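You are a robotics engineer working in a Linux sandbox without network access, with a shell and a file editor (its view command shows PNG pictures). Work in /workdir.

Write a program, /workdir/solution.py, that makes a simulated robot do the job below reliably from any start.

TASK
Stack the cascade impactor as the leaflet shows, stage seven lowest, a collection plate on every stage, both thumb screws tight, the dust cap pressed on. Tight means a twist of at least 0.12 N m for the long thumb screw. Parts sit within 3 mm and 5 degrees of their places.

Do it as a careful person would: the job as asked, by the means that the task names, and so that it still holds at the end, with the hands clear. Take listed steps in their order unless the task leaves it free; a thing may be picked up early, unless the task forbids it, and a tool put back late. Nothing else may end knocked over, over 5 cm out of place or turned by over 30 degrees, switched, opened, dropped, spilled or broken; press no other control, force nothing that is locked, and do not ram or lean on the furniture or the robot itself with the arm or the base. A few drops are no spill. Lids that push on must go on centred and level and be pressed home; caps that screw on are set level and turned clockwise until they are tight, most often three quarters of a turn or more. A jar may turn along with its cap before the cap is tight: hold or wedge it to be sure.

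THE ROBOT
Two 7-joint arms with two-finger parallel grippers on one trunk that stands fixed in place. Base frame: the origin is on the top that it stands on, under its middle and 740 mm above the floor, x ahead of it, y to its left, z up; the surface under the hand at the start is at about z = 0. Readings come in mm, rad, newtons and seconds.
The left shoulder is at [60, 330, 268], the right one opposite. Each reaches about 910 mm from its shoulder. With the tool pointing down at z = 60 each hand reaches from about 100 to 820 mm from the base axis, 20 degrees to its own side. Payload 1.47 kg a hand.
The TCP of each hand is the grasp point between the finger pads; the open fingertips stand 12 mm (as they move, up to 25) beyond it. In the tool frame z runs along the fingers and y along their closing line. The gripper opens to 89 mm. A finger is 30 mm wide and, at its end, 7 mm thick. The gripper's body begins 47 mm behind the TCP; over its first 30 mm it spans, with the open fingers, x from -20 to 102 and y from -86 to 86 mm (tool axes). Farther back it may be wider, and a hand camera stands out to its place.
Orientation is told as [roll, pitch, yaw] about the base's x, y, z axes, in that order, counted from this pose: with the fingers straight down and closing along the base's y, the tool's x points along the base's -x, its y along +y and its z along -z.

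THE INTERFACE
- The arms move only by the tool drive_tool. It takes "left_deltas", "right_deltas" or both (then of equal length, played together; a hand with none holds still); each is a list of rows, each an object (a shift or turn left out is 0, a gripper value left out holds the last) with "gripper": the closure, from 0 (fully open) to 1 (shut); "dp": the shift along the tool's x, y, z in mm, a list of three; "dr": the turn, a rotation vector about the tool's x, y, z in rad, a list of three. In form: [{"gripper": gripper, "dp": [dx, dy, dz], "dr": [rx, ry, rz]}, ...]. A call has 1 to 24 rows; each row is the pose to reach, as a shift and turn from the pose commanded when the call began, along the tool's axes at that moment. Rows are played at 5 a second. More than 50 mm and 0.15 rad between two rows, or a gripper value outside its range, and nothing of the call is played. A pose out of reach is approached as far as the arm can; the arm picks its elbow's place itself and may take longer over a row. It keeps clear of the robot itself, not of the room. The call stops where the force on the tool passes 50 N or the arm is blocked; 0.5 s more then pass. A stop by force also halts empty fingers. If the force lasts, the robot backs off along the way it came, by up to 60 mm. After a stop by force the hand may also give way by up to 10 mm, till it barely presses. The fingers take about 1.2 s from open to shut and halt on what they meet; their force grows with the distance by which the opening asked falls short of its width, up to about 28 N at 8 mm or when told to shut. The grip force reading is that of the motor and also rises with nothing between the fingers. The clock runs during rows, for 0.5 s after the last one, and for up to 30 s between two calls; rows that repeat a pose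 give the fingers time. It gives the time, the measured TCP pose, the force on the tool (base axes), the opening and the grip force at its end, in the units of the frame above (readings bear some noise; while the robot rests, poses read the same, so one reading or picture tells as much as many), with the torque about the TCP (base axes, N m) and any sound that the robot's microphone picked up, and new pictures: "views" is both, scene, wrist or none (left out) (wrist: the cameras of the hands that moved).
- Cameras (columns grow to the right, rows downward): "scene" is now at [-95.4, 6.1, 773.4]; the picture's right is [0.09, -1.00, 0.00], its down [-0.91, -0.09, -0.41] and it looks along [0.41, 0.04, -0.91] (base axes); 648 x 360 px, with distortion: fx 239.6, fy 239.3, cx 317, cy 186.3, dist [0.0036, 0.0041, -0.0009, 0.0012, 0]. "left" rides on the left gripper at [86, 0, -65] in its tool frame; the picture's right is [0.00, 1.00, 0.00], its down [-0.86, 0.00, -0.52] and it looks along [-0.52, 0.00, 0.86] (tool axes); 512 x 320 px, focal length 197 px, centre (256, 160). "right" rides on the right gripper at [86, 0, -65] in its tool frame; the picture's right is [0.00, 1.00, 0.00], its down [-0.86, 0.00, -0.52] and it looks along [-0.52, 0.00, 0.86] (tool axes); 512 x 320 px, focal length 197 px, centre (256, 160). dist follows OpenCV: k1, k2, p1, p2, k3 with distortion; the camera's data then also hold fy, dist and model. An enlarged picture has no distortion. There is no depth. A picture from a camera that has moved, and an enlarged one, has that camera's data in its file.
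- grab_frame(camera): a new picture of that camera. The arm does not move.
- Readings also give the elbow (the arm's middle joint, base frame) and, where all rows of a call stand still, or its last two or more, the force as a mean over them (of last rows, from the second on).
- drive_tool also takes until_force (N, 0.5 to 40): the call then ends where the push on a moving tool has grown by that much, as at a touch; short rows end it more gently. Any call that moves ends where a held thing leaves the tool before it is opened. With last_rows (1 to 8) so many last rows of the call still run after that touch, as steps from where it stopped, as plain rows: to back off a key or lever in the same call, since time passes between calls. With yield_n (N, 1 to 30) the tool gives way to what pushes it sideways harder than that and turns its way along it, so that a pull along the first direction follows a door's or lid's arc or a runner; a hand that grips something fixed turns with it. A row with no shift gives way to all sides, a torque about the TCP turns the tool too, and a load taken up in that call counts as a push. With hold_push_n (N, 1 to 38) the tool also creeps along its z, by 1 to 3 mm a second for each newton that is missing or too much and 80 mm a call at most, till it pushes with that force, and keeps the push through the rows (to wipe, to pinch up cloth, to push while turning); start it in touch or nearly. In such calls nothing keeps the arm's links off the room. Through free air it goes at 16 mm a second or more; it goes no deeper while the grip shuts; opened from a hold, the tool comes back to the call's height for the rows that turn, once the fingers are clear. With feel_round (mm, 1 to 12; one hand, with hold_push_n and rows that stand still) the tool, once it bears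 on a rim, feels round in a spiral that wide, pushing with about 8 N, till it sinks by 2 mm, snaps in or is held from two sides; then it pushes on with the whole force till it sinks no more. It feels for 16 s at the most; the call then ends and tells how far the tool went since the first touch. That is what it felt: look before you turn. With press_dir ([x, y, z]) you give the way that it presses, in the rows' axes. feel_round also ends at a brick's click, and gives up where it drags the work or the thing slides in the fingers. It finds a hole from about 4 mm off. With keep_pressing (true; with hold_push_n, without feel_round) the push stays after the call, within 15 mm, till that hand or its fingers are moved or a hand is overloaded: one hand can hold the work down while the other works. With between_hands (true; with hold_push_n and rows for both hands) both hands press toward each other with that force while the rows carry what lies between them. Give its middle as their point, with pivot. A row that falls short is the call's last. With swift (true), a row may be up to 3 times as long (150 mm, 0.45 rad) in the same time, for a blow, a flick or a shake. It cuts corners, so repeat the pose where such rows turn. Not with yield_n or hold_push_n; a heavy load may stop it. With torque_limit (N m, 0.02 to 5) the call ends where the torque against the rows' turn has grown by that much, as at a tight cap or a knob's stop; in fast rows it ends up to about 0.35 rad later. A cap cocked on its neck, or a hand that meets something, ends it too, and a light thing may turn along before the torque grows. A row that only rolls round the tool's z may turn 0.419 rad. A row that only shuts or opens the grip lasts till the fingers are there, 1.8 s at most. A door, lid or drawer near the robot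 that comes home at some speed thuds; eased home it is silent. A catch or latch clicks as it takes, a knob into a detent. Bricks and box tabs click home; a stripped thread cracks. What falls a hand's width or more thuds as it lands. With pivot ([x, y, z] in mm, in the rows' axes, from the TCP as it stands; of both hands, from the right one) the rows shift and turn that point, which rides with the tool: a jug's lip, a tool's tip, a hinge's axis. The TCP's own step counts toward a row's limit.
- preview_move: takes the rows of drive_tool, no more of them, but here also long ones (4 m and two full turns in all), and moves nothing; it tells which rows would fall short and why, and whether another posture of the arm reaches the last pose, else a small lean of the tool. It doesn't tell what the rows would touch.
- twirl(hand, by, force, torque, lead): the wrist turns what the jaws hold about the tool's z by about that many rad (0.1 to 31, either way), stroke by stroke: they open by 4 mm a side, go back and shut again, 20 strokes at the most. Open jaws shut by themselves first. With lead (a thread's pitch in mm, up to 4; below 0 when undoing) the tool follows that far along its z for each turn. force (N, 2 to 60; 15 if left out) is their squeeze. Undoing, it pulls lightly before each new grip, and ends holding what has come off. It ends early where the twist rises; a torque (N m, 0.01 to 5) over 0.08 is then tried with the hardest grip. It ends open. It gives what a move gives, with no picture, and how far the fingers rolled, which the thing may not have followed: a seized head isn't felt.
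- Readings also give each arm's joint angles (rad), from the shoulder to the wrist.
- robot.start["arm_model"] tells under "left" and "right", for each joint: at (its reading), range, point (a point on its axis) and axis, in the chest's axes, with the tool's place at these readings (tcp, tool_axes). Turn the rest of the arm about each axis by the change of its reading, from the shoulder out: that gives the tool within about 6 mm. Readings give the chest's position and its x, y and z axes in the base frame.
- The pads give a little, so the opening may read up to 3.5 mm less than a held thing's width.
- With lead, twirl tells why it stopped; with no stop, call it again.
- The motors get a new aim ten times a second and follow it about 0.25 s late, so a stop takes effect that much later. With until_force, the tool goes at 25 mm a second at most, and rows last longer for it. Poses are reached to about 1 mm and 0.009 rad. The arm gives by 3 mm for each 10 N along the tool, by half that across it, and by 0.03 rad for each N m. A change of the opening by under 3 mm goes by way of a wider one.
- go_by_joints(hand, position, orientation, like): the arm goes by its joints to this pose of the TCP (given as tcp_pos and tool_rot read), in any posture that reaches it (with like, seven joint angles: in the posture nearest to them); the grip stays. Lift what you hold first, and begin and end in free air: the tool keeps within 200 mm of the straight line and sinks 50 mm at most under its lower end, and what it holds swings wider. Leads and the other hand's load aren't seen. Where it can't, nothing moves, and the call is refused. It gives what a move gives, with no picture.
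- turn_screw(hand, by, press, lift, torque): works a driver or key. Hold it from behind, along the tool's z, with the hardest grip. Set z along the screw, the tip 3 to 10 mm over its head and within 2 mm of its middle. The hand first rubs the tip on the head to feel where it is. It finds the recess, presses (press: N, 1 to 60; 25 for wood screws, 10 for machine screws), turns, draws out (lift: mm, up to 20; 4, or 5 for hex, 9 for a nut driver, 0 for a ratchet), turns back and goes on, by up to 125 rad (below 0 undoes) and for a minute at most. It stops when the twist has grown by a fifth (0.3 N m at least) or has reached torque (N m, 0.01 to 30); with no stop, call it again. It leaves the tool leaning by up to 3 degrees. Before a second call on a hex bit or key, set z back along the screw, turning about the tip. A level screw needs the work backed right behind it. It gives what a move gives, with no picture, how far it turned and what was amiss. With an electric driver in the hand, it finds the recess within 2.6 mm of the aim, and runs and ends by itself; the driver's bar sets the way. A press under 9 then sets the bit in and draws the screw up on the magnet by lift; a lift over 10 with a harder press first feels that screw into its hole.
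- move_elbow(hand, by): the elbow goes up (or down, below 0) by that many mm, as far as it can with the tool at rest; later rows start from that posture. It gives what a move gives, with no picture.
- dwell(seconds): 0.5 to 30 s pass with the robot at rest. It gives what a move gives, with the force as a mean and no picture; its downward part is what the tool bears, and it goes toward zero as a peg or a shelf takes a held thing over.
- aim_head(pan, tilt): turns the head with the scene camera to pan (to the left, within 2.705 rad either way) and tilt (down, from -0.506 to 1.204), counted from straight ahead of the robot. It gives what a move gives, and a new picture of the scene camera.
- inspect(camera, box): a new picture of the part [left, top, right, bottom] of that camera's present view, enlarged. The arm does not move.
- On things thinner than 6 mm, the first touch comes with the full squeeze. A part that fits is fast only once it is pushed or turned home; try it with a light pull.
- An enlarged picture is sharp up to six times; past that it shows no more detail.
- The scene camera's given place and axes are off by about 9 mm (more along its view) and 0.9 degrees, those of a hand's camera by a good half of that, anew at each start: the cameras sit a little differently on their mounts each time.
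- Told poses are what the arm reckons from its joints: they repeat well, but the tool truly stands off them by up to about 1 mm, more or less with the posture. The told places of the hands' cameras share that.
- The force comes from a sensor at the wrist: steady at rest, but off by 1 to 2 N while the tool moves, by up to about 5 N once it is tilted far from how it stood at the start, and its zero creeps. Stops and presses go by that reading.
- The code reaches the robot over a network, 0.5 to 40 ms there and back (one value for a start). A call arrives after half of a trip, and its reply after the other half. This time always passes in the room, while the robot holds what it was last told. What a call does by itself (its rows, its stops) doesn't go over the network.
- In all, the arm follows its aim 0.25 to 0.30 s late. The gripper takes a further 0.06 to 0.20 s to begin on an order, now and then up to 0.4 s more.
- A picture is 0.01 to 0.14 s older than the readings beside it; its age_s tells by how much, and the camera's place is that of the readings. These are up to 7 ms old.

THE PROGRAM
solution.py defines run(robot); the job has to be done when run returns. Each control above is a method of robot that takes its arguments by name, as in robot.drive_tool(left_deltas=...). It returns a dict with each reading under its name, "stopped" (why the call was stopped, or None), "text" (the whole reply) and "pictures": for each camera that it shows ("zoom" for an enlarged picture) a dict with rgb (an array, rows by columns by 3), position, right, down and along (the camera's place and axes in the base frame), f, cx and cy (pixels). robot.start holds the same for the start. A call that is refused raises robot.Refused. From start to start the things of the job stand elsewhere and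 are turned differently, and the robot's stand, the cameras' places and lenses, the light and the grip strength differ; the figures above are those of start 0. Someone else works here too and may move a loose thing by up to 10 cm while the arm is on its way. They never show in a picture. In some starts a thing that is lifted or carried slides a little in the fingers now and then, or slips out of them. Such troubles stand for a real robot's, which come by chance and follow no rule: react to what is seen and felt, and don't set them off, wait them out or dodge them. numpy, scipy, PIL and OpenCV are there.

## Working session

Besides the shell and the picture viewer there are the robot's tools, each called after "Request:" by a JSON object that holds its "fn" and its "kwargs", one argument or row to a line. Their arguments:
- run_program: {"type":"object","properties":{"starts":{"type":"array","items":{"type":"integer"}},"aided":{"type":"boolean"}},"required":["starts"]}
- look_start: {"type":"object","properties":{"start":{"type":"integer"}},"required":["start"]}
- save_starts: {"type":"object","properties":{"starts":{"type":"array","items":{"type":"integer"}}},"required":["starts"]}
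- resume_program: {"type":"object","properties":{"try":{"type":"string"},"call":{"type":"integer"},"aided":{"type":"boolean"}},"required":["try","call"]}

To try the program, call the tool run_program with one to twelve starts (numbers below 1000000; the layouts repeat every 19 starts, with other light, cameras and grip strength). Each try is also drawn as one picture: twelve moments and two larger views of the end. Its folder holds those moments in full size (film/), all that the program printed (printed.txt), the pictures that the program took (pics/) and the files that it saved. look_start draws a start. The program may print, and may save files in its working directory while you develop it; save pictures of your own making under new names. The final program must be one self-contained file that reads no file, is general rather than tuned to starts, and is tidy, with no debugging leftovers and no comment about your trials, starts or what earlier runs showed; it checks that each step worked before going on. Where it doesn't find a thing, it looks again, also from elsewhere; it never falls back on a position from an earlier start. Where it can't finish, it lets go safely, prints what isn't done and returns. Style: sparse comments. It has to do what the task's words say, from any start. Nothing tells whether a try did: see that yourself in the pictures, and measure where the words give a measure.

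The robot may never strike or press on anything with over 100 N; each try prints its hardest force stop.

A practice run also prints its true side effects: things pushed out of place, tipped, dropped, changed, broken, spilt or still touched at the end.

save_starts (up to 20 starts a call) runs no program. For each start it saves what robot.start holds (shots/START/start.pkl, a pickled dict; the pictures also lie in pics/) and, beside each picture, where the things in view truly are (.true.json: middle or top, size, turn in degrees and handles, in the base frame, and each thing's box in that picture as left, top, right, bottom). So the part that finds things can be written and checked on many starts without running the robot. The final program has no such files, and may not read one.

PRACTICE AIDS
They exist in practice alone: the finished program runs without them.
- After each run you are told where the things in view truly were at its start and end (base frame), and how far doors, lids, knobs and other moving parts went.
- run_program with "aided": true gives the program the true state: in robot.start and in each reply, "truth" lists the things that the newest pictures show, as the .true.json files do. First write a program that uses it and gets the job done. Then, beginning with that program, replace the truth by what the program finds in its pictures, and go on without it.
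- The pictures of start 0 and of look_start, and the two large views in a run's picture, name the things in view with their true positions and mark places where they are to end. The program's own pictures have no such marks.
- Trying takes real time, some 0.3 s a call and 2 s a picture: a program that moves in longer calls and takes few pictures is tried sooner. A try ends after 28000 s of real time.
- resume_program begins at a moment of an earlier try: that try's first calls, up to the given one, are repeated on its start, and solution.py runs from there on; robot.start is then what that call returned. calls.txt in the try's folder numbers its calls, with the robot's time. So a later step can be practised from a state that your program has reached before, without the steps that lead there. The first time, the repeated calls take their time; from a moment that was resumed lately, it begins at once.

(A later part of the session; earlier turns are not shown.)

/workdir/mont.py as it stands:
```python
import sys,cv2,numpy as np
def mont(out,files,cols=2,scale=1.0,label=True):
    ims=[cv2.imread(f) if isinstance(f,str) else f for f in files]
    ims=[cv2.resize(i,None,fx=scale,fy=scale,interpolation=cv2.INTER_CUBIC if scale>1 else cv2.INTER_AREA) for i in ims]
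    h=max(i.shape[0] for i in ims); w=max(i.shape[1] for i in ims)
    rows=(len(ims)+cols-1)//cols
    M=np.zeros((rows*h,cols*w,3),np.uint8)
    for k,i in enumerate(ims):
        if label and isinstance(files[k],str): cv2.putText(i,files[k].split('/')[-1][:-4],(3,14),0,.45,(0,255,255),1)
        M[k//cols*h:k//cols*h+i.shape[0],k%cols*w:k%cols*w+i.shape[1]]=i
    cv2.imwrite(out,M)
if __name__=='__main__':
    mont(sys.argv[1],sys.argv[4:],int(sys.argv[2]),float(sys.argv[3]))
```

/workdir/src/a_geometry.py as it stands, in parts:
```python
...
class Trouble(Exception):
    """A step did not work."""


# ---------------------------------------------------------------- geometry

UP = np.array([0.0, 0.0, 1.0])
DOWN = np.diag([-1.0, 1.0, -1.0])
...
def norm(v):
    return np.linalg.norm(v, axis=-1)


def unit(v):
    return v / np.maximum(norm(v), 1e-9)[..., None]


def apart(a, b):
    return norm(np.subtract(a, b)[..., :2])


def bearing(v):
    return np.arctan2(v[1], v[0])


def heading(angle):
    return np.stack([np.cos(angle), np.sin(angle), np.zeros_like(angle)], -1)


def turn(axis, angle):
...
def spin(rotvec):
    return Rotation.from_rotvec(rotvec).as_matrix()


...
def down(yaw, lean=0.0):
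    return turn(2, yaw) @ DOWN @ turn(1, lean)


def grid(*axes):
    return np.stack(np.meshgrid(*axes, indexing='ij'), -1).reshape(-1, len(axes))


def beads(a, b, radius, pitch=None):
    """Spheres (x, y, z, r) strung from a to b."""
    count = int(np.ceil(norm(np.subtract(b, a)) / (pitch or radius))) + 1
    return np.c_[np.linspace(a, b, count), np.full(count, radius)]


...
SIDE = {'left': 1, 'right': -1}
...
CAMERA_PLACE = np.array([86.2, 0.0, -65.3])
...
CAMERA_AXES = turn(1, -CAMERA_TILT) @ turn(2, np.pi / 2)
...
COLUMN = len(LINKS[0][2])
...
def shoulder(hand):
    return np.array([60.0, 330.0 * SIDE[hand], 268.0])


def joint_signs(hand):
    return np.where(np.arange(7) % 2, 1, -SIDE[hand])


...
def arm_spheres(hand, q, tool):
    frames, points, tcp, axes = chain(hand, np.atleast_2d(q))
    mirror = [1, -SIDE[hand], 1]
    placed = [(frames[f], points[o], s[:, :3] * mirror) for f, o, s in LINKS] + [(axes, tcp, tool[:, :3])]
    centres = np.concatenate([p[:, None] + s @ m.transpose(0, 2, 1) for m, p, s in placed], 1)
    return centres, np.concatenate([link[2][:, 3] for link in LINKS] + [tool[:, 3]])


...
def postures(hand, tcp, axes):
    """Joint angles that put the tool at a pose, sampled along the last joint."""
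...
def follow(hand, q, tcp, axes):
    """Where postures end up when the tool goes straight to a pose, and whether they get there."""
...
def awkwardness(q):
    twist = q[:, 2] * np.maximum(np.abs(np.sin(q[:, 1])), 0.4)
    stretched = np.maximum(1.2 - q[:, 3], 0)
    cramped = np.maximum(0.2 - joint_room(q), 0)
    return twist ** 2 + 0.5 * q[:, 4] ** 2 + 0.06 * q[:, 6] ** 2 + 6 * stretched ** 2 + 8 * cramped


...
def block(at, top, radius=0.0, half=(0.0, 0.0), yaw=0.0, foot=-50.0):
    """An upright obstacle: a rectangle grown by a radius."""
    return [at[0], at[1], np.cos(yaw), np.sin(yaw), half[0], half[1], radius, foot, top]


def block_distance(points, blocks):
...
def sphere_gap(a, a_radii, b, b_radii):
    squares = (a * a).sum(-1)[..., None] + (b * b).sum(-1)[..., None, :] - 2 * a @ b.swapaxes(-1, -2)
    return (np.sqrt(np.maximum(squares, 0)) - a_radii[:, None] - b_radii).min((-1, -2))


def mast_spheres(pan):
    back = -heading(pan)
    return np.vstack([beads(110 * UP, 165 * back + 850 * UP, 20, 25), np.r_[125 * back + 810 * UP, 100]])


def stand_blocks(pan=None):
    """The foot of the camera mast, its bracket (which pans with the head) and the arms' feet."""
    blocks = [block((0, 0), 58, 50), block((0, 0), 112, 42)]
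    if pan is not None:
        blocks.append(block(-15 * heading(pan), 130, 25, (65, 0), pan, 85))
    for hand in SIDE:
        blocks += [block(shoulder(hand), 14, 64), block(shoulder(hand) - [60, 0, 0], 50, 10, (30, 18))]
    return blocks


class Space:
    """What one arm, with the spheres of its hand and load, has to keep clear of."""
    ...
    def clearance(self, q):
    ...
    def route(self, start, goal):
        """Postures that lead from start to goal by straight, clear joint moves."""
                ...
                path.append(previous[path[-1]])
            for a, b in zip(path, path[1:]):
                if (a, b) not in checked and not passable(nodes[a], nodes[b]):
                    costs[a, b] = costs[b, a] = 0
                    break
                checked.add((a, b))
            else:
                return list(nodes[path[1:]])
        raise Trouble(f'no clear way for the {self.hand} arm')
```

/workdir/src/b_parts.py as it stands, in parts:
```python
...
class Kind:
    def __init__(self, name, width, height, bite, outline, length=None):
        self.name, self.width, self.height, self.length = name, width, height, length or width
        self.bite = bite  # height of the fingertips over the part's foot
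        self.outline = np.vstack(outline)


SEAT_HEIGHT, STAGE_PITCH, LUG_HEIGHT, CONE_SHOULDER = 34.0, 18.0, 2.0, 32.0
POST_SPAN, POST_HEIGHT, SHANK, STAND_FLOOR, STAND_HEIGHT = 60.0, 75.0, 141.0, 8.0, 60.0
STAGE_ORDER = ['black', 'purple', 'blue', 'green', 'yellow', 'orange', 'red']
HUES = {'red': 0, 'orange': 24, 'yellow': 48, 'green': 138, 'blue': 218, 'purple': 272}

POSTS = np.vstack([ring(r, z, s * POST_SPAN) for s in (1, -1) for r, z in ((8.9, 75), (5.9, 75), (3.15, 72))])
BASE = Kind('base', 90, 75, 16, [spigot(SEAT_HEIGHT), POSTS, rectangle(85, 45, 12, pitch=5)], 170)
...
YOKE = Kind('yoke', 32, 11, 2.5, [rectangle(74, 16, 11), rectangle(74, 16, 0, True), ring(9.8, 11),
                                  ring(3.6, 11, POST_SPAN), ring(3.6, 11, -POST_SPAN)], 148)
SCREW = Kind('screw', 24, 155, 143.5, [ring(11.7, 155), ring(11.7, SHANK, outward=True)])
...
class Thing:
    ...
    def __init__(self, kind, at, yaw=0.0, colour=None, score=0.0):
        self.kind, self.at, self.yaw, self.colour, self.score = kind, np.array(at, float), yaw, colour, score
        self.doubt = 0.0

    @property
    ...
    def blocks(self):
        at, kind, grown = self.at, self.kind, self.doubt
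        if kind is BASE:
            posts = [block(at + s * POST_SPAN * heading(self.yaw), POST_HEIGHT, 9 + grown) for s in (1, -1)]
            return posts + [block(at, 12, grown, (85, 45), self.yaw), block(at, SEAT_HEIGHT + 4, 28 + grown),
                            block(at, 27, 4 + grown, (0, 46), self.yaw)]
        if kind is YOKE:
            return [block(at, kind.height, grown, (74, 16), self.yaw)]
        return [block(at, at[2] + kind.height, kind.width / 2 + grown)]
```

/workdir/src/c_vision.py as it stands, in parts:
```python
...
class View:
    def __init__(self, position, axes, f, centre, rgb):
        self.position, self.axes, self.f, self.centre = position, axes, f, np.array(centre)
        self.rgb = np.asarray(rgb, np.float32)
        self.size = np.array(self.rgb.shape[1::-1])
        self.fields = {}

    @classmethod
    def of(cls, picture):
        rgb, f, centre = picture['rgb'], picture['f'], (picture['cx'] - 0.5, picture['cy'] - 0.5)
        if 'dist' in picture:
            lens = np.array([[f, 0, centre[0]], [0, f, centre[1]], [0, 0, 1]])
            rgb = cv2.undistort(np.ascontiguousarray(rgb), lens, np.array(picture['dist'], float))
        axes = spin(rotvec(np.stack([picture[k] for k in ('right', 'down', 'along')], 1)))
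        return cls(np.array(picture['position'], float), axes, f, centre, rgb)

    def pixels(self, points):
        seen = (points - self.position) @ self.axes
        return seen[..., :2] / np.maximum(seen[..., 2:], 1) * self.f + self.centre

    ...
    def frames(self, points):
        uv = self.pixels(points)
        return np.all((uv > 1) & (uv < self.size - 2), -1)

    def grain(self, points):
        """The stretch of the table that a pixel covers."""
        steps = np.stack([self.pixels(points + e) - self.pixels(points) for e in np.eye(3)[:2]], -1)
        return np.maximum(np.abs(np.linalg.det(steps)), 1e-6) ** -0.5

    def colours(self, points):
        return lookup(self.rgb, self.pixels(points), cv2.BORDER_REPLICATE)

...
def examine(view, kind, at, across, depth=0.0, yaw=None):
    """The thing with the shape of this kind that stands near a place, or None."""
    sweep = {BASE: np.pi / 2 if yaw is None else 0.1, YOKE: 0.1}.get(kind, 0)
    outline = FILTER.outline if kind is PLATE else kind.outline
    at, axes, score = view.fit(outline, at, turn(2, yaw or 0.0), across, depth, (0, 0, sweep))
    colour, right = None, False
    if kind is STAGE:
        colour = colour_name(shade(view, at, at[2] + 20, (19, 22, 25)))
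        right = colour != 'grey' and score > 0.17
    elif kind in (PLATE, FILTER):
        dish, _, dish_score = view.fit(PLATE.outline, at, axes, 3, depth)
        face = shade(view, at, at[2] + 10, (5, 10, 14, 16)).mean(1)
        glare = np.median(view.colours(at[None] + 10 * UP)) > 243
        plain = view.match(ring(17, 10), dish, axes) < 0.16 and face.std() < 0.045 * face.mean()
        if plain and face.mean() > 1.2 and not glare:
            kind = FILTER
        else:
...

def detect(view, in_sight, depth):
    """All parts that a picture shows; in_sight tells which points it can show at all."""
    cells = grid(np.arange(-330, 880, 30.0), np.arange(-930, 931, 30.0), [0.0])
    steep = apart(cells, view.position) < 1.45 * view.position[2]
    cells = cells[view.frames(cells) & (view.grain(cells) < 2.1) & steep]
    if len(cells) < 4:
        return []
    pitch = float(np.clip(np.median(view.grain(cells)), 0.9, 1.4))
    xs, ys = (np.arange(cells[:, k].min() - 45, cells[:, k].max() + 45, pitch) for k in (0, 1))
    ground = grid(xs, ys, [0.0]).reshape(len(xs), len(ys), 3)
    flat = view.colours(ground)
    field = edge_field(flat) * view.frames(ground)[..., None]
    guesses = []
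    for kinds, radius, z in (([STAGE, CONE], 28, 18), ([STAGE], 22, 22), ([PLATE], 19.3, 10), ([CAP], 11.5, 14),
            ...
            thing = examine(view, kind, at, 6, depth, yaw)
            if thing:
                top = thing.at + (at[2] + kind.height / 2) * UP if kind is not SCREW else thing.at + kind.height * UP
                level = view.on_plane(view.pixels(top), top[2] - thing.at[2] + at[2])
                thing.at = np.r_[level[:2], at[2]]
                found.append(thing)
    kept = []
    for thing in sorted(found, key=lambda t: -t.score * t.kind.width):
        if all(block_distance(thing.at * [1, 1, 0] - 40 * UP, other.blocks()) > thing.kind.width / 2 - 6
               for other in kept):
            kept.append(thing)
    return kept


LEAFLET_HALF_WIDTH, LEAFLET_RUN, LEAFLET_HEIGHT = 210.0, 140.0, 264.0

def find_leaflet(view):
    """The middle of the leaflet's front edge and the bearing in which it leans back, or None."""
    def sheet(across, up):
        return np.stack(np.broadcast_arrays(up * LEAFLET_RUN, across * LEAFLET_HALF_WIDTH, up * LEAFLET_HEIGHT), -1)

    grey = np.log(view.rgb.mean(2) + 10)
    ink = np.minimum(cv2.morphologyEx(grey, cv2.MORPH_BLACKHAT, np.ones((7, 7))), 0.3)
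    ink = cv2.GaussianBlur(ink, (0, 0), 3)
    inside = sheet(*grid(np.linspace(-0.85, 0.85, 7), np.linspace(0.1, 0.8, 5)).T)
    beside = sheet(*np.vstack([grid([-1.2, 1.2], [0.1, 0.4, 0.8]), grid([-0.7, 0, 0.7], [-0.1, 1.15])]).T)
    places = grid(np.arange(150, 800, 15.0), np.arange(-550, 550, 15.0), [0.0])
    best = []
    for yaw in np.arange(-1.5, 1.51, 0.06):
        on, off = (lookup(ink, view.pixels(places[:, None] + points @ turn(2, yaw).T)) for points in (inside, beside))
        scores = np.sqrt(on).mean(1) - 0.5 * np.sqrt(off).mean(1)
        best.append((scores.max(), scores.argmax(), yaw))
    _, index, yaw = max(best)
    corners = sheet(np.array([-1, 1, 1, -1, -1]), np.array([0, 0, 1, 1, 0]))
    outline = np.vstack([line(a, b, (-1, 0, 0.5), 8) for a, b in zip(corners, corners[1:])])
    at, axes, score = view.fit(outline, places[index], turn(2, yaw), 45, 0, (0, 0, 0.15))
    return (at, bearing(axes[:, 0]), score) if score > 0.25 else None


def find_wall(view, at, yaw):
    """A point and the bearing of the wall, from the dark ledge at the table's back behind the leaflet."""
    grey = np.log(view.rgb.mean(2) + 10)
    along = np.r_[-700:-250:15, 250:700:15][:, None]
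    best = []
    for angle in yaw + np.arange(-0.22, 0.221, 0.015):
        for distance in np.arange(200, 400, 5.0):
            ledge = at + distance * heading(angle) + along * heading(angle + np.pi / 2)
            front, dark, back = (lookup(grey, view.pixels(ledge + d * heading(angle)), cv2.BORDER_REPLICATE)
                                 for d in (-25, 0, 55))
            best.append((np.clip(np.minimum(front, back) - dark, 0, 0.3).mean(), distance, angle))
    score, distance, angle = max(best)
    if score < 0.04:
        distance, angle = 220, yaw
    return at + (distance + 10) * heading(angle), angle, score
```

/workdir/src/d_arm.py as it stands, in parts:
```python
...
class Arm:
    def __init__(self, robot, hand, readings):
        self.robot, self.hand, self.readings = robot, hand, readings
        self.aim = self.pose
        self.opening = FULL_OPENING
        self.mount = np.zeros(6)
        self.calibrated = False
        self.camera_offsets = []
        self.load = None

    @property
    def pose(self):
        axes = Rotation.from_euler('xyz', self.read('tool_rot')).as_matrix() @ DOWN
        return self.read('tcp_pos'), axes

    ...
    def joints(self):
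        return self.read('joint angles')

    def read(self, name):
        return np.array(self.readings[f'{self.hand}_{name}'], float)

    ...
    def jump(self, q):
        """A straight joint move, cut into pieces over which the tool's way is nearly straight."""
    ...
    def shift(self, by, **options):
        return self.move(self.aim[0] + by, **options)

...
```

```bash
cd /workdir && python3 - <<'E'
import re
s=open('src/d_arm.py').read()
s=s.replace('''        self.camera_offsets = []
        self.load = None
''','''        self.camera_offsets = []
        self.lens = View.of(readings['pictures'][hand])
        self.load = None
''')
s+='''
    def settle(self, point, goal, tolerance=0.3):
        """Corrects the aim until a point of the tool frame stands over the goal."""
        for attempt in range(10):
            tcp, axes = self.pose
            error = (goal - tcp - axes @ point) * [1, 1, 0]
            if norm(error) < tolerance + 0.03 * attempt:
                break
            self.shift(0.7 * error)

    def mounted(self, view, mount=None):
        mount = self.mount if mount is None else mount
        return View(view.position + view.axes @ mount[:3], view.axes @ spin(mount[3:]), view.f, view.centre, view.rgb)

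    def camera(self, tcp, axes):
        """The view that the hand's camera would have from a pose."""
        lens = self.lens
        return self.mounted(View(tcp + axes @ CAMERA_PLACE, axes @ CAMERA_AXES, lens.f, lens.centre, lens.rgb))

    def picture(self, box=None):
        if box is None:
            told = View.of(self.call('grab_frame', camera=self.hand)['pictures'][self.hand])
        else:
            told = View.of(self.call('inspect', camera=self.hand, box=box)['pictures']['zoom'])
        axes = told.axes @ CAMERA_AXES.T
        self.camera_offsets.append(told.position - axes @ CAMERA_PLACE - self.pose[0])
        told.position = told.position - np.median(self.camera_offsets, 0)
        view = self.mounted(told)
        view.told, view.tool = told, (told.position - axes @ CAMERA_PLACE, axes)
        return view

    def close_up(self, points, margin=10.0):
        camera = self.camera(*self.pose)
        uv = camera.pixels(np.reshape(points, (-1, 1, 3)) + margin * grid([-1, 1], [-1, 1], [0])).reshape(-1, 2)
        size = camera.size * np.clip((np.ptp(uv, axis=0) / camera.size).max(), 1 / 6, 1)
        corner = np.clip((uv.min(0) + uv.max(0) - size) / 2, 0, camera.size - size)
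        return self.picture(np.r_[corner, corner + size].round().astype(int).tolist())


class Load:
    """A part in the fingers, by its foot and axes in the tool frame."""

    def __init__(self, thing, tool, at, axes):
        self.thing, self.at, self.axes = thing, (at - tool[0]) @ tool[1], tool[1].T @ axes

    def spheres(self):
        body = self.thing.kind.spheres()
        return np.c_[self.at + body[:, :3] @ self.axes.T, body[:, 3]]

    def tool_pose(self, at, yaw):
        """Where the tool has to be for the part to stand level at a place."""
        axes = turn(2, yaw) @ self.axes.T
        return at - axes @ self.at, axes
'''
open('src/d_arm.py','w').write(s)

s=open('src/b_parts.py').read()
s=s.replace('''        self.outline = np.vstack(outline)
''','''        self.outline = np.vstack(outline)

    def spheres(self):
        if self is SCREW:
            return beads(4 * UP, SHANK * UP, 4, 12)
        if self is YOKE:
            return np.c_[grid(np.linspace(-68, 68, 7), [-10, 10], [6]), np.full(14, 6)]
        return np.c_[(self.width / 2 - 5) * heading(np.arange(8) * np.pi / 4) + 5 * UP, np.full(8, 5)]
''')
s=s.replace('''        self.doubt = 0.0
''','''        self.rough = False
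''')
s=s.replace('''        at, kind, grown = self.at, self.kind, self.doubt
''','''        at, kind = self.at, self.kind
        grown = 8.0 if self.rough and kind.height > 70 else 0.0
''')
open('src/b_parts.py','w').write(s)
E
cat > src/e_bench.py <<'E'


# ---------------------------------------------------------------- the bench: what stands where, and ways through it

PARKED = np.array([0, -0.45, 0, 1.3, 0, 2.29, 0])
HEAD_TILT = 1.2
PANS = [0.0, 0.8, -0.8, 1.6, -1.6, 2.4, -2.4]
HOVER = 115.0
PARTS = (['base', 'filter', 'cone', 'yoke', 'cap', 'screw', 'screw'] + ['plate'] * len(STAGE_ORDER)
         + [f'{colour} stage' for colour in STAGE_ORDER])


class Way:
    """How an arm works at a tool pose: its postures from there up, and the room that this needs."""

    def __init__(self, arm, cost, tcp, axes, tool, postures):
        self.arm, self.cost, self.tcp, self.axes, self.tool, self.postures = arm, cost, tcp, axes, tool, postures
        self.pan = self.park = None


class Bench:
    def __init__(self, robot):
        self.readings = dict(robot.start)
        self.arms = [Arm(robot, hand, self.readings) for hand in SIDE]
        self.call = self.arms[0].call
        self.things, self.fixtures, self.screw_stand, self.stack = [], [], [], []
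        self.cells = self.unseen = None
        self.dead_ends = []

    @property
    def pan(self):
        return float(self.readings['head pan, tilt'][0])

    def other(self, arm):
        return self.arms[arm is self.arms[0]]

    def named(self, name):
        return [thing for thing in self.things if thing.name == name]

    def blocks(self, without=None, pan=None):
        loose = [b for thing in self.things + self.stack if thing is not without for b in thing.blocks()]
        return stand_blocks(pan) + self.fixtures + self.screw_stand + loose

    def body(self, arm, q=None):
        centres, radii = arm_spheres(arm.hand, arm.joints if q is None else q, arm.spheres())
        return np.c_[centres[0], radii]

    def space(self, arm):
        spheres = np.vstack([self.body(self.other(arm)), mast_spheres(0.0), mast_spheres(self.pan)])
        return Space(arm.hand, arm.spheres(), self.blocks(pan=self.pan), spheres)

    def go(self, arm, q):
        if np.abs(q - arm.joints).max() > 0.02:
            for step in self.space(arm).route(arm.joints, q):
                arm.jump(step)

    def parks(self, arm):
        """Folded postures that are clear of the room and of the mast at any pan, the nearest first."""
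        q = PARKED + np.arange(-2.8, 2.81, 0.2)[:, None] * np.eye(7)[0]
        sweep = np.vstack([mast_spheres(pan) for pan in np.arange(-2.4, 2.41, 0.4)])
        q = q[Space(arm.hand, arm.spheres(), self.blocks(), sweep).clearance(q) > 25]
        return q[np.argsort(np.abs(q[:, 0] - arm.joints[0]))]

    def finds_room(self, way):
        """Chooses the head's pan and the other arm's posture for a way."""
        centres, radii = arm_spheres(way.arm.hand, way.postures, way.tool)
        centres, radii = centres.reshape(-1, 3), np.tile(radii, len(centres))
        pans, gaps = [self.pan] + PANS, []
        for pan in pans:
            mast = mast_spheres(pan)
            bracket = (block_distance(centres, [bracket_block(pan)]) - radii).min()
            gaps.append(min(sphere_gap(centres, radii, mast[:, :3], mast[:, 3]), bracket, 25))
        way.pan = pans[np.argmax(np.array(gaps) > max(gaps) - 3)]
        other = self.other(way.arm)
        parks = self.parks(other)
        bodies, sizes = arm_spheres(other.hand, parks, other.spheres())
        room = np.minimum(sphere_gap(bodies[:, COLUMN:], sizes[COLUMN:], centres, radii), 140)
        way.park = parks[np.argmax(room > 0.9 * room.max() - 3)]
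        return max(gaps) > 4 and room.max() > 8

    def plan(self, arms, poses, tool, lift=HOVER, without=None, raised=0.0):
        """The best way to one of the poses (tcp, axes, cost), straight down from above, or None."""
        blocks, ways = self.blocks(without), []
        heights = np.linspace(raised, lift, 4)
        for arm in arms:
            fixed = np.vstack([self.body(self.other(arm))[:COLUMN], mast_spheres(0.0)])
            space = Space(arm.hand, tool, blocks, fixed)
            for tcp, axes, cost in poses:
                hand = tcp + tool[:, :3] @ axes.T + heights[:, None, None] * UP
                if (block_distance(hand, blocks) - tool[:, 3]).min() < 1:
                    continue
                q = postures(arm.hand, tcp + lift * UP, axes)
                q = q[np.argsort(awkwardness(q))[::2]]
                track = q[:, None]
                for height in heights[-2::-1] if lift else []:
                    if len(track):
                        q, reached = follow(arm.hand, track[:, 0], tcp + height * UP, axes)
                        track = np.concatenate([q[:, None], track], 1)[reached]
                for hand_name, dead_end in self.dead_ends:
                    track = track[(hand_name != arm.hand) | (np.abs(track[:, -1] - dead_end).max(1) > 0.2)]
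                if len(track):
                    gaps = space.clearance(track.reshape(-1, 7)).reshape(len(track), -1).min(1)
                    costs = cost + (awkwardness(track[:, 0]) + awkwardness(track[:, -1])) / 2
                    costs = np.where(gaps > 1, costs + 10 / (np.clip(gaps, 1, 30) + 2), np.inf)
                    ways += [Way(arm, costs[k], tcp, axes, tool, track[k]) for k in np.argsort(costs)[:7:3]
                             if costs[k] < np.inf]
        return next((way for way in sorted(ways, key=lambda w: w.cost)[:40] if self.finds_room(way)), None)

    def approach(self, way):
        other = self.other(way.arm)
        try:
            self.go(other, way.park)
        except Blocked:
            self.go(way.arm, self.parks(way.arm)[0])
            self.go(other, way.park)
        if abs(way.pan - self.pan) > 0.05:
            self.go(way.arm, self.parks(way.arm)[0])
            self.call('aim_head', pan=way.pan, tilt=HEAD_TILT)
        self.go(way.arm, way.postures[-1])

    # looking

    def in_sight(self, view, points, spheres):
        rays, centres = points - view.position, spheres[:, :3] - view.position
        along = np.maximum(unit(rays) @ centres.T, 0)
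        outside = norm(centres) > spheres[:, 3] + 20
        hidden = ((norm(centres) ** 2 - along ** 2 < spheres[:, 3] ** 2) & (along < norm(rays)[:, None]) & outside)
        heights = np.maximum(np.array([0, 30, 55, 100, 160, 230])[:, None], points[:, 2])
        steps = points + rays * ((heights - points[:, 2]) / np.minimum(rays[:, 2], -1))[..., None]
        walls = self.fixtures + [block((0, 0), 55, 48), bracket_block(self.pan)]
        return view.frames(points) & ~hidden.any(1) & (block_distance(steps, walls).min(0) > -5)

    def covered(self, view, cells, spheres, zoom=1):
        """The places at which a view would show a part whole and large enough."""
        good = legible(view, cells, zoom)
        for corner in 24 * grid([-1, 1], [-1, 1], [0.3]):
            good[good] = self.in_sight(view, cells[good] + corner, spheres)
        return good

    def robot_spheres(self):
        return np.vstack([self.body(arm) for arm in self.arms] + [mast_spheres(self.pan)])

    def scan(self, view, rough):
        """Brings the map up to date with what a view shows."""
        spheres = self.robot_spheres()
        self.unseen[self.covered(view, self.cells, spheres)] *= 0.03
        self.things = [thing for thing in self.things if rough or thing.kind in (BASE, SCREW)
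                       or not self.covered(view, thing.at[None], spheres)[0] or not bare(view, thing.at, 30)]
        for found in detect(view, lambda points: self.in_sight(view, points, spheres), 20 if rough else 5):
            found.rough = rough
            self.note(found)

    def note(self, found):
        if self.stack and (found.kind is BASE or overlap(found, self.named('base')[0], 8)):
            return
        rivals = [thing for thing in self.things if overlap(thing, found)]
        if all(found.outranks(thing) for thing in rivals):
            self.things = [thing for thing in self.things if thing not in rivals] + [found]
        screws = [thing.at * [1, 1, 0] for thing in self.named('screw')]
        for a, b in zip(screws, screws[1:]):
            if abs(apart(a, b) - 70) < 15:
                self.screw_stand = [block((a + b) / 2, STAND_HEIGHT, 3, (60, 35), bearing(b - a))]
        if self.screw_stand:
            self.things = [thing for thing in self.things
                           if thing.kind is SCREW or block_distance(thing.at, self.screw_stand) > 0]

    def mosaic(self, whole, zoom, take):
        """One large view, pieced together from enlarged pictures."""
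        view = View(whole.position, whole.axes, whole.f * zoom, (whole.centre + 0.5) * zoom - 0.5,
                    cv2.resize(whole.rgb, None, fx=zoom, fy=zoom, interpolation=cv2.INTER_CUBIC))
        size = whole.size / zoom * 1.06
        for corner in grid(*np.linspace(0, whole.size - size, zoom).T):
            tile = take(np.r_[corner, corner + size].astype(int).tolist())
            scale = view.f / tile.f
            warp = np.c_[np.eye(2) * scale, view.centre - (tile.centre - 3) * scale]
            cv2.warpAffine(tile.rgb[3:-3, 3:-3], warp, tuple(view.size.tolist()), view.rgb,
                           borderMode=cv2.BORDER_TRANSPARENT)
        return view

    def survey(self):
        for arm in self.arms:
            azimuth = bearing(arm.pose[0] - shoulder(arm.hand)) * joint_signs(arm.hand)[0]
            arm.jump(np.array([azimuth, -0.6, 0, 1.9, 0, 1.84, arm.joints[6]]))
            arm.jump(PARKED + azimuth * np.eye(7)[0])
        for pan in (0.0, 0.5, -0.5):
            view = View.of(self.call('aim_head', pan=pan, tilt=HEAD_TILT)['pictures']['scene'])
            leaflet = find_leaflet(view)
            if leaflet:
                break
        else:
            raise Trouble('the leaflet and the wall behind it are not in sight')
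        wall, facing = find_wall(view, *leaflet)
        self.fixtures = leaflet_blocks(*leaflet) + [block(wall + 500 * heading(facing), 2000, 0, (500, 2000), facing)]
        cells = grid(np.arange(-330, 880, 30.0), np.arange(-930, 931, 30.0), [0.0])
        in_reach = np.min([apart(cells, shoulder(hand)) for hand in SIDE], 0) < 800
        on_table = ((wall - cells) @ heading(facing) < TABLE_DEPTH) & (block_distance(cells, self.blocks()) > 10)
        self.cells = cells[in_reach & on_table]
        self.unseen = np.ones(len(self.cells))
        self.scan(self.mosaic(view, 3, lambda box: View.of(
            self.call('inspect', camera='scene', box=box)['pictures']['zoom'])), True)
        for _ in range(8):
            if all(len(self.named(name)) >= PARTS.count(name) for name in PARTS):
                break
            self.look_elsewhere()

    def look_elsewhere(self):
        """Looks with a hand's camera from where it shows the most of what is least known."""
        places = np.array([thing.at for thing in self.things] + [np.zeros(3)])
        weights = self.unseen * (np.exp(-apart(self.cells[:, None], places).min(1) / 90) + 0.01)
        likely = np.argsort(-weights)[:160]
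        outlooks = []
        for arm in self.arms:
            fixed = np.vstack([self.body(a)[:COLUMN] for a in self.arms] + [mast_spheres(self.pan)])
            tool = arm.spheres()
            for azimuth, radius, twist in grid(np.arange(-2.8, 2.9, 0.4), [240, 370, 500], [-1.5, 0, 1.5]):
                tcp = shoulder(arm.hand) * [1, 1, 0] + radius * heading(azimuth) + 330 * UP
                axes = down(azimuth + np.pi + twist)
                spheres = np.vstack([fixed, np.c_[tcp + tool[:, :3] @ axes.T, tool[:, 3]]])
                shown = likely[self.covered(arm.camera(tcp, axes), self.cells[likely], spheres, 2)]
                outlooks.append((weights[shown].sum(), arm, tcp, axes, shown))
        for _, arm, tcp, axes, shown in sorted(outlooks, key=lambda outlook: -outlook[0]):
            way = self.plan([arm], [(tcp, axes, 0)], arm.spheres(), 0)
            if way and way.cost < 1.2:
                self.unseen[shown] *= 0.5
                self.approach(way)
                return self.scan(self.mosaic(arm.picture(), 2, arm.picture), not arm.calibrated)
E
python3 - <<'E'
s=open('/workdir/src/a_geometry.py').read()
s=s.replace('''    """A step did not work."""
''','''    """A step did not work."""


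class Blocked(Trouble):
    """There is no clear way."""
''')
s=s.replace("raise Trouble(f'no clear way","raise Blocked(f'no clear way")
s=s.replace('''def stand_blocks(pan=None):''','''def bracket_block(pan):
    return block(-15 * heading(pan), 130, 25, (65, 0), pan, 85)


def stand_blocks(pan=None):''')
s=s.replace("blocks.append(block(-15 * heading(pan), 130, 25, (65, 0), pan, 85))","blocks.append(bracket_block(pan))")
open('/workdir/src/a_geometry.py','w').write(s)

s=open('/workdir/src/b_parts.py').read()
s+='''
    def outranks(self, earlier):
        """Whether this sighting is to be believed over an earlier one at the same place."""
        if self.name == earlier.name:
            return earlier.rough or not self.rough
        weight, earlier_weight = (t.score * t.kind.length * (0.6 if t.rough else 1) for t in (self, earlier))
        return weight > earlier_weight


def overlap(a, b, margin=-8.0):
    small, large = sorted((a, b), key=lambda thing: thing.kind.length)
    return block_distance(small.at * [1, 1, 0] - 20 * UP, large.blocks()) < small.kind.width / 2 + margin
'''
open('/workdir/src/b_parts.py','w').write(s)

s=open('/workdir/src/c_vision.py').read()
s=s.replace('''        self.fields = {}
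''','''        self.fields = {}
        self.told = self.tool = None
''')
s=s.replace('''def detect(view, in_sight, depth):''','''def legible(view, points, zoom=1):
    steep = apart(points, view.position) < 1.45 * view.position[2]
    return view.frames(points) & (view.grain(points) < 2.1 * zoom) & steep


def bare(view, at, radius):
    """Whether the table shows no edge round a place."""
    steps = np.arange(-radius, radius + 0.1, 1.5)
    patch = grid(steps, steps, [0.0]).reshape(len(steps), len(steps), 3)
    grey = cv2.GaussianBlur(np.log(view.colours(at * [1, 1, 0] + patch) + 10), (0, 0), 1)
    contrast = np.abs(grey - cv2.GaussianBlur(grey, (0, 0), 3)).max(2)
    return np.percentile(contrast[norm(patch) < radius], 98) < 0.03


def detect(view, in_sight, depth):''')
s=s.replace('''    steep = apart(cells, view.position) < 1.45 * view.position[2]
    cells = cells[view.frames(cells) & (view.grain(cells) < 2.1) & steep]
''','''    cells = cells[legible(view, cells)]
''')
s=s.replace('''        if all(block_distance(thing.at * [1, 1, 0] - 40 * UP, other.blocks()) > thing.kind.width / 2 - 6
               for other in kept):
            kept.append(thing)
    return kept
''','''        if not any(overlap(thing, other) for other in kept):
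            kept.append(thing)
    return [thing for thing in kept
            if view.frames(thing.at + thing.kind.outline[:, 0] @ turn(2, thing.yaw).T).mean() > 0.95]
''')
s=s.replace("LEAFLET_HALF_WIDTH, LEAFLET_RUN, LEAFLET_HEIGHT = 210.0, 140.0, 264.0","LEAFLET_HALF_WIDTH, LEAFLET_RUN, LEAFLET_HEIGHT, LEAFLET_FOOT, TABLE_DEPTH = 210.0, 140.0, 264.0, 190.0, 900.0")
s=s.replace("return (at, bearing(axes[:, 0]), score) if score > 0.25 else None","""return (at, bearing(axes[:, 0])) if score > 0.25 else None


def leaflet_blocks(at, yaw):
    fronts = np.arange(8) / 8 * LEAFLET_RUN
    return [block(at + (front + LEAFLET_FOOT) / 2 * heading(yaw), (k + 1) / 8 * LEAFLET_HEIGHT, 6,
                  ((LEAFLET_FOOT - front) / 2, LEAFLET_HALF_WIDTH + 6), yaw) for k, front in enumerate(fronts)]""")
s=s.replace("return at + (distance + 10) * heading(angle), angle, score","return at + (distance + 10) * heading(angle), angle")
s=s.replace("right = colour != 'grey' and score > 0.17","right = colour != 'grey' and score > 0.22")
open('/workdir/src/c_vision.py','w').write(s)
E
cat > build.py <<'E'
import sys,glob
parts=sorted(glob.glob('/workdir/src/[a-z]_*.py'))
s=''.join(open(p).read().rstrip('\n')+'\n' for p in parts)
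for extra in sys.argv[1:]: s+='\n\n'+open(extra).read()
open('/workdir/solution.py','w').write(s)
compile(s,'solution.py','exec')
print(len(s.split('\n')),'lines')
E
cat > lib.py <<'E'
import glob,pickle,time,sys
for _f in sorted(glob.glob('/workdir/src/[a-z]_*.py')): exec(compile(open(_f).read(),_f,'exec'))
np.set_printoptions(precision=2,suppress=True,linewidth=150)
from mont import mont
E
mkdir -p dev; cat > dev/survey.py <<'E'
import pickle,time,traceback
np.set_printoptions(precision=1,suppress=True,linewidth=150)
def run(robot):
    T=[];V=[]
    call=Arm.call
    def c(self,control,**a):
        r=call(self,control,**a)
        T.extend(r.get('truth') or [])
        return r
    Arm.call=c
    scan=Bench.scan
    def s(self,view,rough):
        V.append(dict(position=view.position,axes=view.axes,f=view.f,centre=view.centre,rgb=np.clip(view.rgb,0,255).astype(np.uint8),spheres=self.robot_spheres(),pan=self.pan))
        scan(self,view,rough)
    Bench.scan=s
    T.extend(robot.start.get('truth') or [])
    b=Bench(robot)
    try:
        b.survey()
        n=len(V)
        miss=[x for x in set(PARTS) if len(b.named(x))!=PARTS.count(x)]
        b.unseen[:]=1
        for _ in range(3): b.look_elsewhere()
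        print(n,'views',miss,[x for x in set(PARTS) if len(b.named(x))!=PARTS.count(x)],'cpu %.0f'%time.process_time())
    except Exception: print(traceback.format_exc()[-600:])
    pickle.dump(dict(T=T,V=V,fixtures=b.fixtures,things=[(t.kind.name,t.at,t.yaw,t.colour,t.score) for t in b.things]),open('log.pkl','wb'))
E
python3 build.py dev/survey.py
```

```text
1097 lines
```

Request:
{"fn": "run_program", "kwargs": {
  "starts": [57],
  "aided": true
}}

```text
start 57: the program ran to its end; ended at 46 s after 44 calls; force stops 0; side effects: none; picture: runs/010_start57/film.png
truly, at the start (base frame, mm): impactor base middle [274.0, 152.0, 38.0], turned -141.0 degrees; backup filter middle [224.0, -42.0, 5.0], turned 58.0 degrees; black jet stage middle [424.0, 207.0, 11.0], turned 10.0 degrees; collection plate middle [45.0, 236.0, 5.0], turned 32.0 degrees; purple jet stage middle [387.0, 61.0, 11.0], turned -44.0 degrees; collection plate middle [138.0, -143.0, 5.0], turned 95.0 degrees; blue jet stage middle [429.0, 472.0, 11.0], turned 144.0 degrees; collection plate middle [254.0, 285.0, 5.0], turned 144.0 degrees; green jet stage middle [350.0, -39.0, 11.0], turned -2.0 degrees; collection plate middle [110.0, 0.0, 5.0], turned -145.0 degrees; yellow jet stage middle [675.0, 303.0, 11.0], turned 86.0 degrees; collection plate middle [95.0, 183.0, 5.0], turned -157.0 degrees; orange jet stage middle [597.0, 479.0, 11.0], turned 103.0 degrees; collection plate middle [63.0, -68.0, 5.0], turned -26.0 degrees; red jet stage middle [598.0, 233.0, 11.0], turned -133.0 degrees; collection plate middle [139.0, 75.0, 5.0], turned -140.0 degrees
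truly, at the end (base frame, mm): impactor base middle [274.0, 152.0, 38.0], turned -141.0 degrees; backup filter middle [224.0, -42.0, 5.0], turned 58.0 degrees; black jet stage middle [424.0, 207.0, 11.0], turned 10.0 degrees; collection plate middle [45.0, 236.0, 5.0], turned 32.0 degrees; purple jet stage middle [387.0, 61.0, 11.0], turned -44.0 degrees; collection plate middle [138.0, -143.0, 5.0], turned 95.0 degrees; blue jet stage middle [429.0, 472.0, 11.0], turned 144.0 degrees; collection plate middle [254.0, 285.0, 5.0], turned 144.0 degrees; green jet stage middle [350.0, -39.0, 11.0], turned -2.0 degrees; collection plate middle [110.0, 0.0, 5.0], turned -145.0 degrees; yellow jet stage middle [675.0, 303.0, 11.0], turned 86.0 degrees; collection plate middle [95.0, 183.0, 5.0], turned -157.0 degrees; orange jet stage middle [597.0, 479.0, 11.0], turned 103.0 degrees; collection plate middle [63.0, -68.0, 5.0], turned -26.0 degrees; red jet stage middle [598.0, 233.0, 11.0], turned -133.0 degrees; collection plate middle [139.0, 75.0, 5.0], turned -140.0 degrees
2 views ['plate'] ['plate', 'screw', 'black stage'] cpu 18
```

```bash
cd /workdir && cat > chk.py <<'E'
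from lib import *
NAMES={'impactor base':'base','backup filter':'filter','collection plate':'plate','inlet cone':'cone','dust cap':'cap','long thumb screw':'screw'}
def short(n):
    for k in ('base','filter','plate','cone','yoke','cap'):
        if k in n.split(): return k
    if 'stage' in n: return n.split()[0]+' stage'
    if 'thumb screw' in n: return 'screw'
    return n
def uniq(T):
    out=[]
    for t in T:
        if not any(o['name']==t['name'] and apart(o['centre'],t['centre'])<10 for o in out): out.append(t)
    return out
def compare(things,T):
    T=uniq(T);used=set();msg=[];errs=[]
    for kind,at,yaw,colour,score in things:
        name=f'{colour} {kind}' if colour else kind
        d=[(apart(t['centre'][:2],at[:2]),i) for i,t in enumerate(T) if short(t['name'])==name]
        if d and min(d)[0]<30: used.add(min(d)[1]);errs.append(min(d)[0])
        else: msg.append(f'EXTRA {name} {at[:2].round()} {score:.2f}')
    msg+=[f"MISS {t['name']} {t['centre'][:2]}" for i,t in enumerate(T) if i not in used and short(t['name']) in PARTS]
    return len(things),round(max(errs),1),msg
if __name__=='__main__':
    for f in sorted(glob.glob(f'runs/{sys.argv[1]}*/log.pkl')):
        L=pickle.load(open(f,'rb'));print(f,compare(L['things'],L['T']))
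E
python3 chk.py 010; python3 - <<'E'
from chk import *
L=pickle.load(open('runs/010_start57/log.pkl','rb'))
print([(t['name'],t['centre']) for t in uniq(L['T'])][16:])
mont('tmp/m.png',[cv2.resize(v['rgb'],(512,320),interpolation=cv2.INTER_AREA) for v in L['V']],3,1)
E
```

```text
runs/010_start57/log.pkl (25, np.float64(13.1), ['EXTRA plate [-220. -343.] 0.42', 'EXTRA cap [ 284. -118.] 0.68', 'EXTRA screw [-118.   -2.] 0.59', 'EXTRA black stage [  37. -188.] 0.22', 'EXTRA black stage [ 124. -250.] 0.22', 'EXTRA screw [ -79. -127.] 0.51', 'EXTRA screw [ -25. -165.] 0.51', 'EXTRA cone [368. 324.] 0.44', 'EXTRA yoke [303. 421.] 0.72'])
[]
```

View /workdir/tmp/m.png

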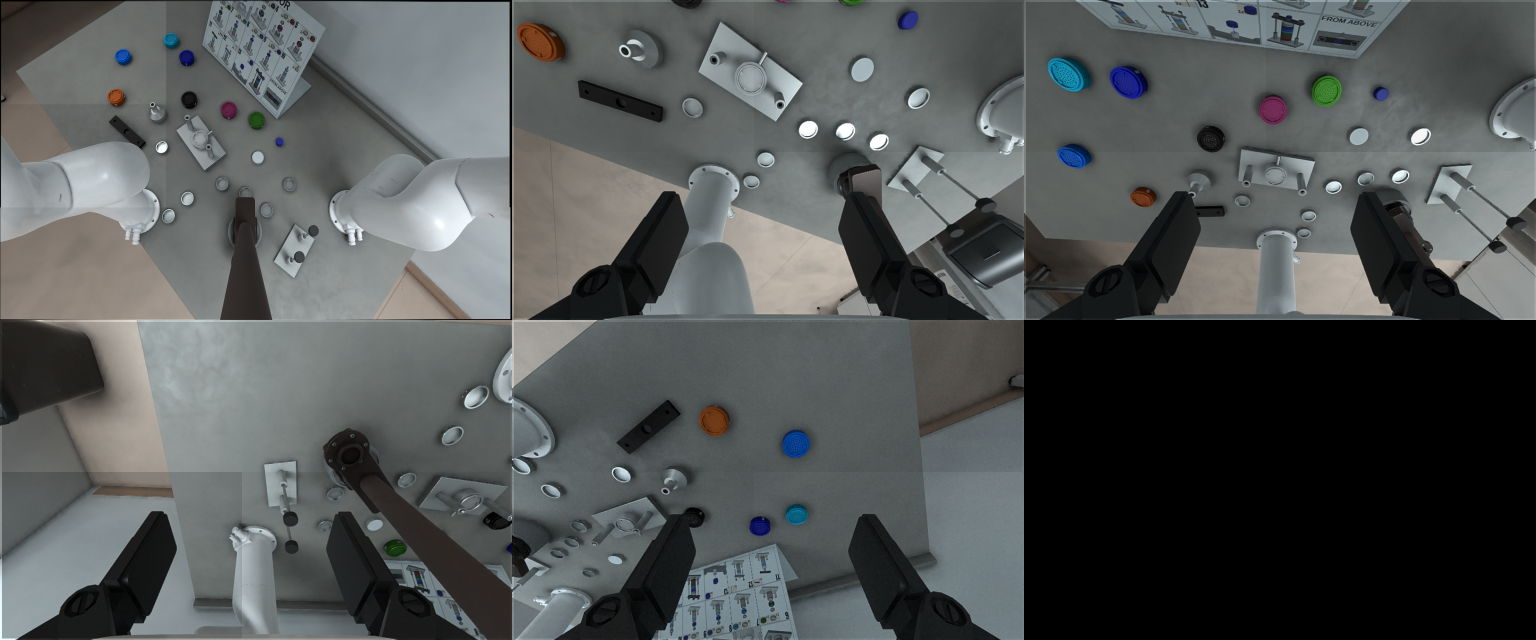

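```bash
cd /workdir && python3 - <<'E'
s=open('src/e_bench.py').read()
s=s.replace('''            cv2.warpAffine(tile.rgb[3:-3, 3:-3], warp, tuple(view.size.tolist()), view.rgb,
                           borderMode=cv2.BORDER_TRANSPARENT)
''','''            sharp = cv2.warpAffine(tile.rgb[3:-3, 3:-3], warp, tuple(view.size.tolist()), borderValue=[np.nan] * 3)
            inside = ~np.isnan(sharp)
            view.rgb[inside] = sharp[inside] * view.rgb[inside].mean() / sharp[inside].mean()
''')
open('src/e_bench.py','w').write(s)
s=open('src/c_vision.py').read()
s=s.replace("colour != 'grey' and score > 0.22","colour != 'grey' and score > 0.26")
open('src/c_vision.py','w').write(s)
E
sed -i 's/for _ in range(3): b.look/for _ in range(2): b.look/' dev/survey.py; cat mont.py; python3 build.py dev/survey.py
```

```text
import sys,cv2,numpy as np
def mont(out,files,cols=2,scale=1.0,label=True):
    ims=[cv2.imread(f) if isinstance(f,str) else f for f in files]
    ims=[cv2.resize(i,None,fx=scale,fy=scale,interpolation=cv2.INTER_CUBIC if scale>1 else cv2.INTER_AREA) for i in ims]
    h=max(i.shape[0] for i in ims); w=max(i.shape[1] for i in ims)
    rows=(len(ims)+cols-1)//cols
    M=np.zeros((rows*h,cols*w,3),np.uint8)
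    for k,i in enumerate(ims):
        if label and isinstance(files[k],str): cv2.putText(i,files[k].split('/')[-1][:-4],(3,14),0,.45,(0,255,255),1)
        M[k//cols*h:k//cols*h+i.shape[0],k%cols*w:k%cols*w+i.shape[1]]=i
    cv2.imwrite(out,M)
if __name__=='__main__':
    mont(sys.argv[1],sys.argv[4:],int(sys.argv[2]),float(sys.argv[3]))
1098 lines
```

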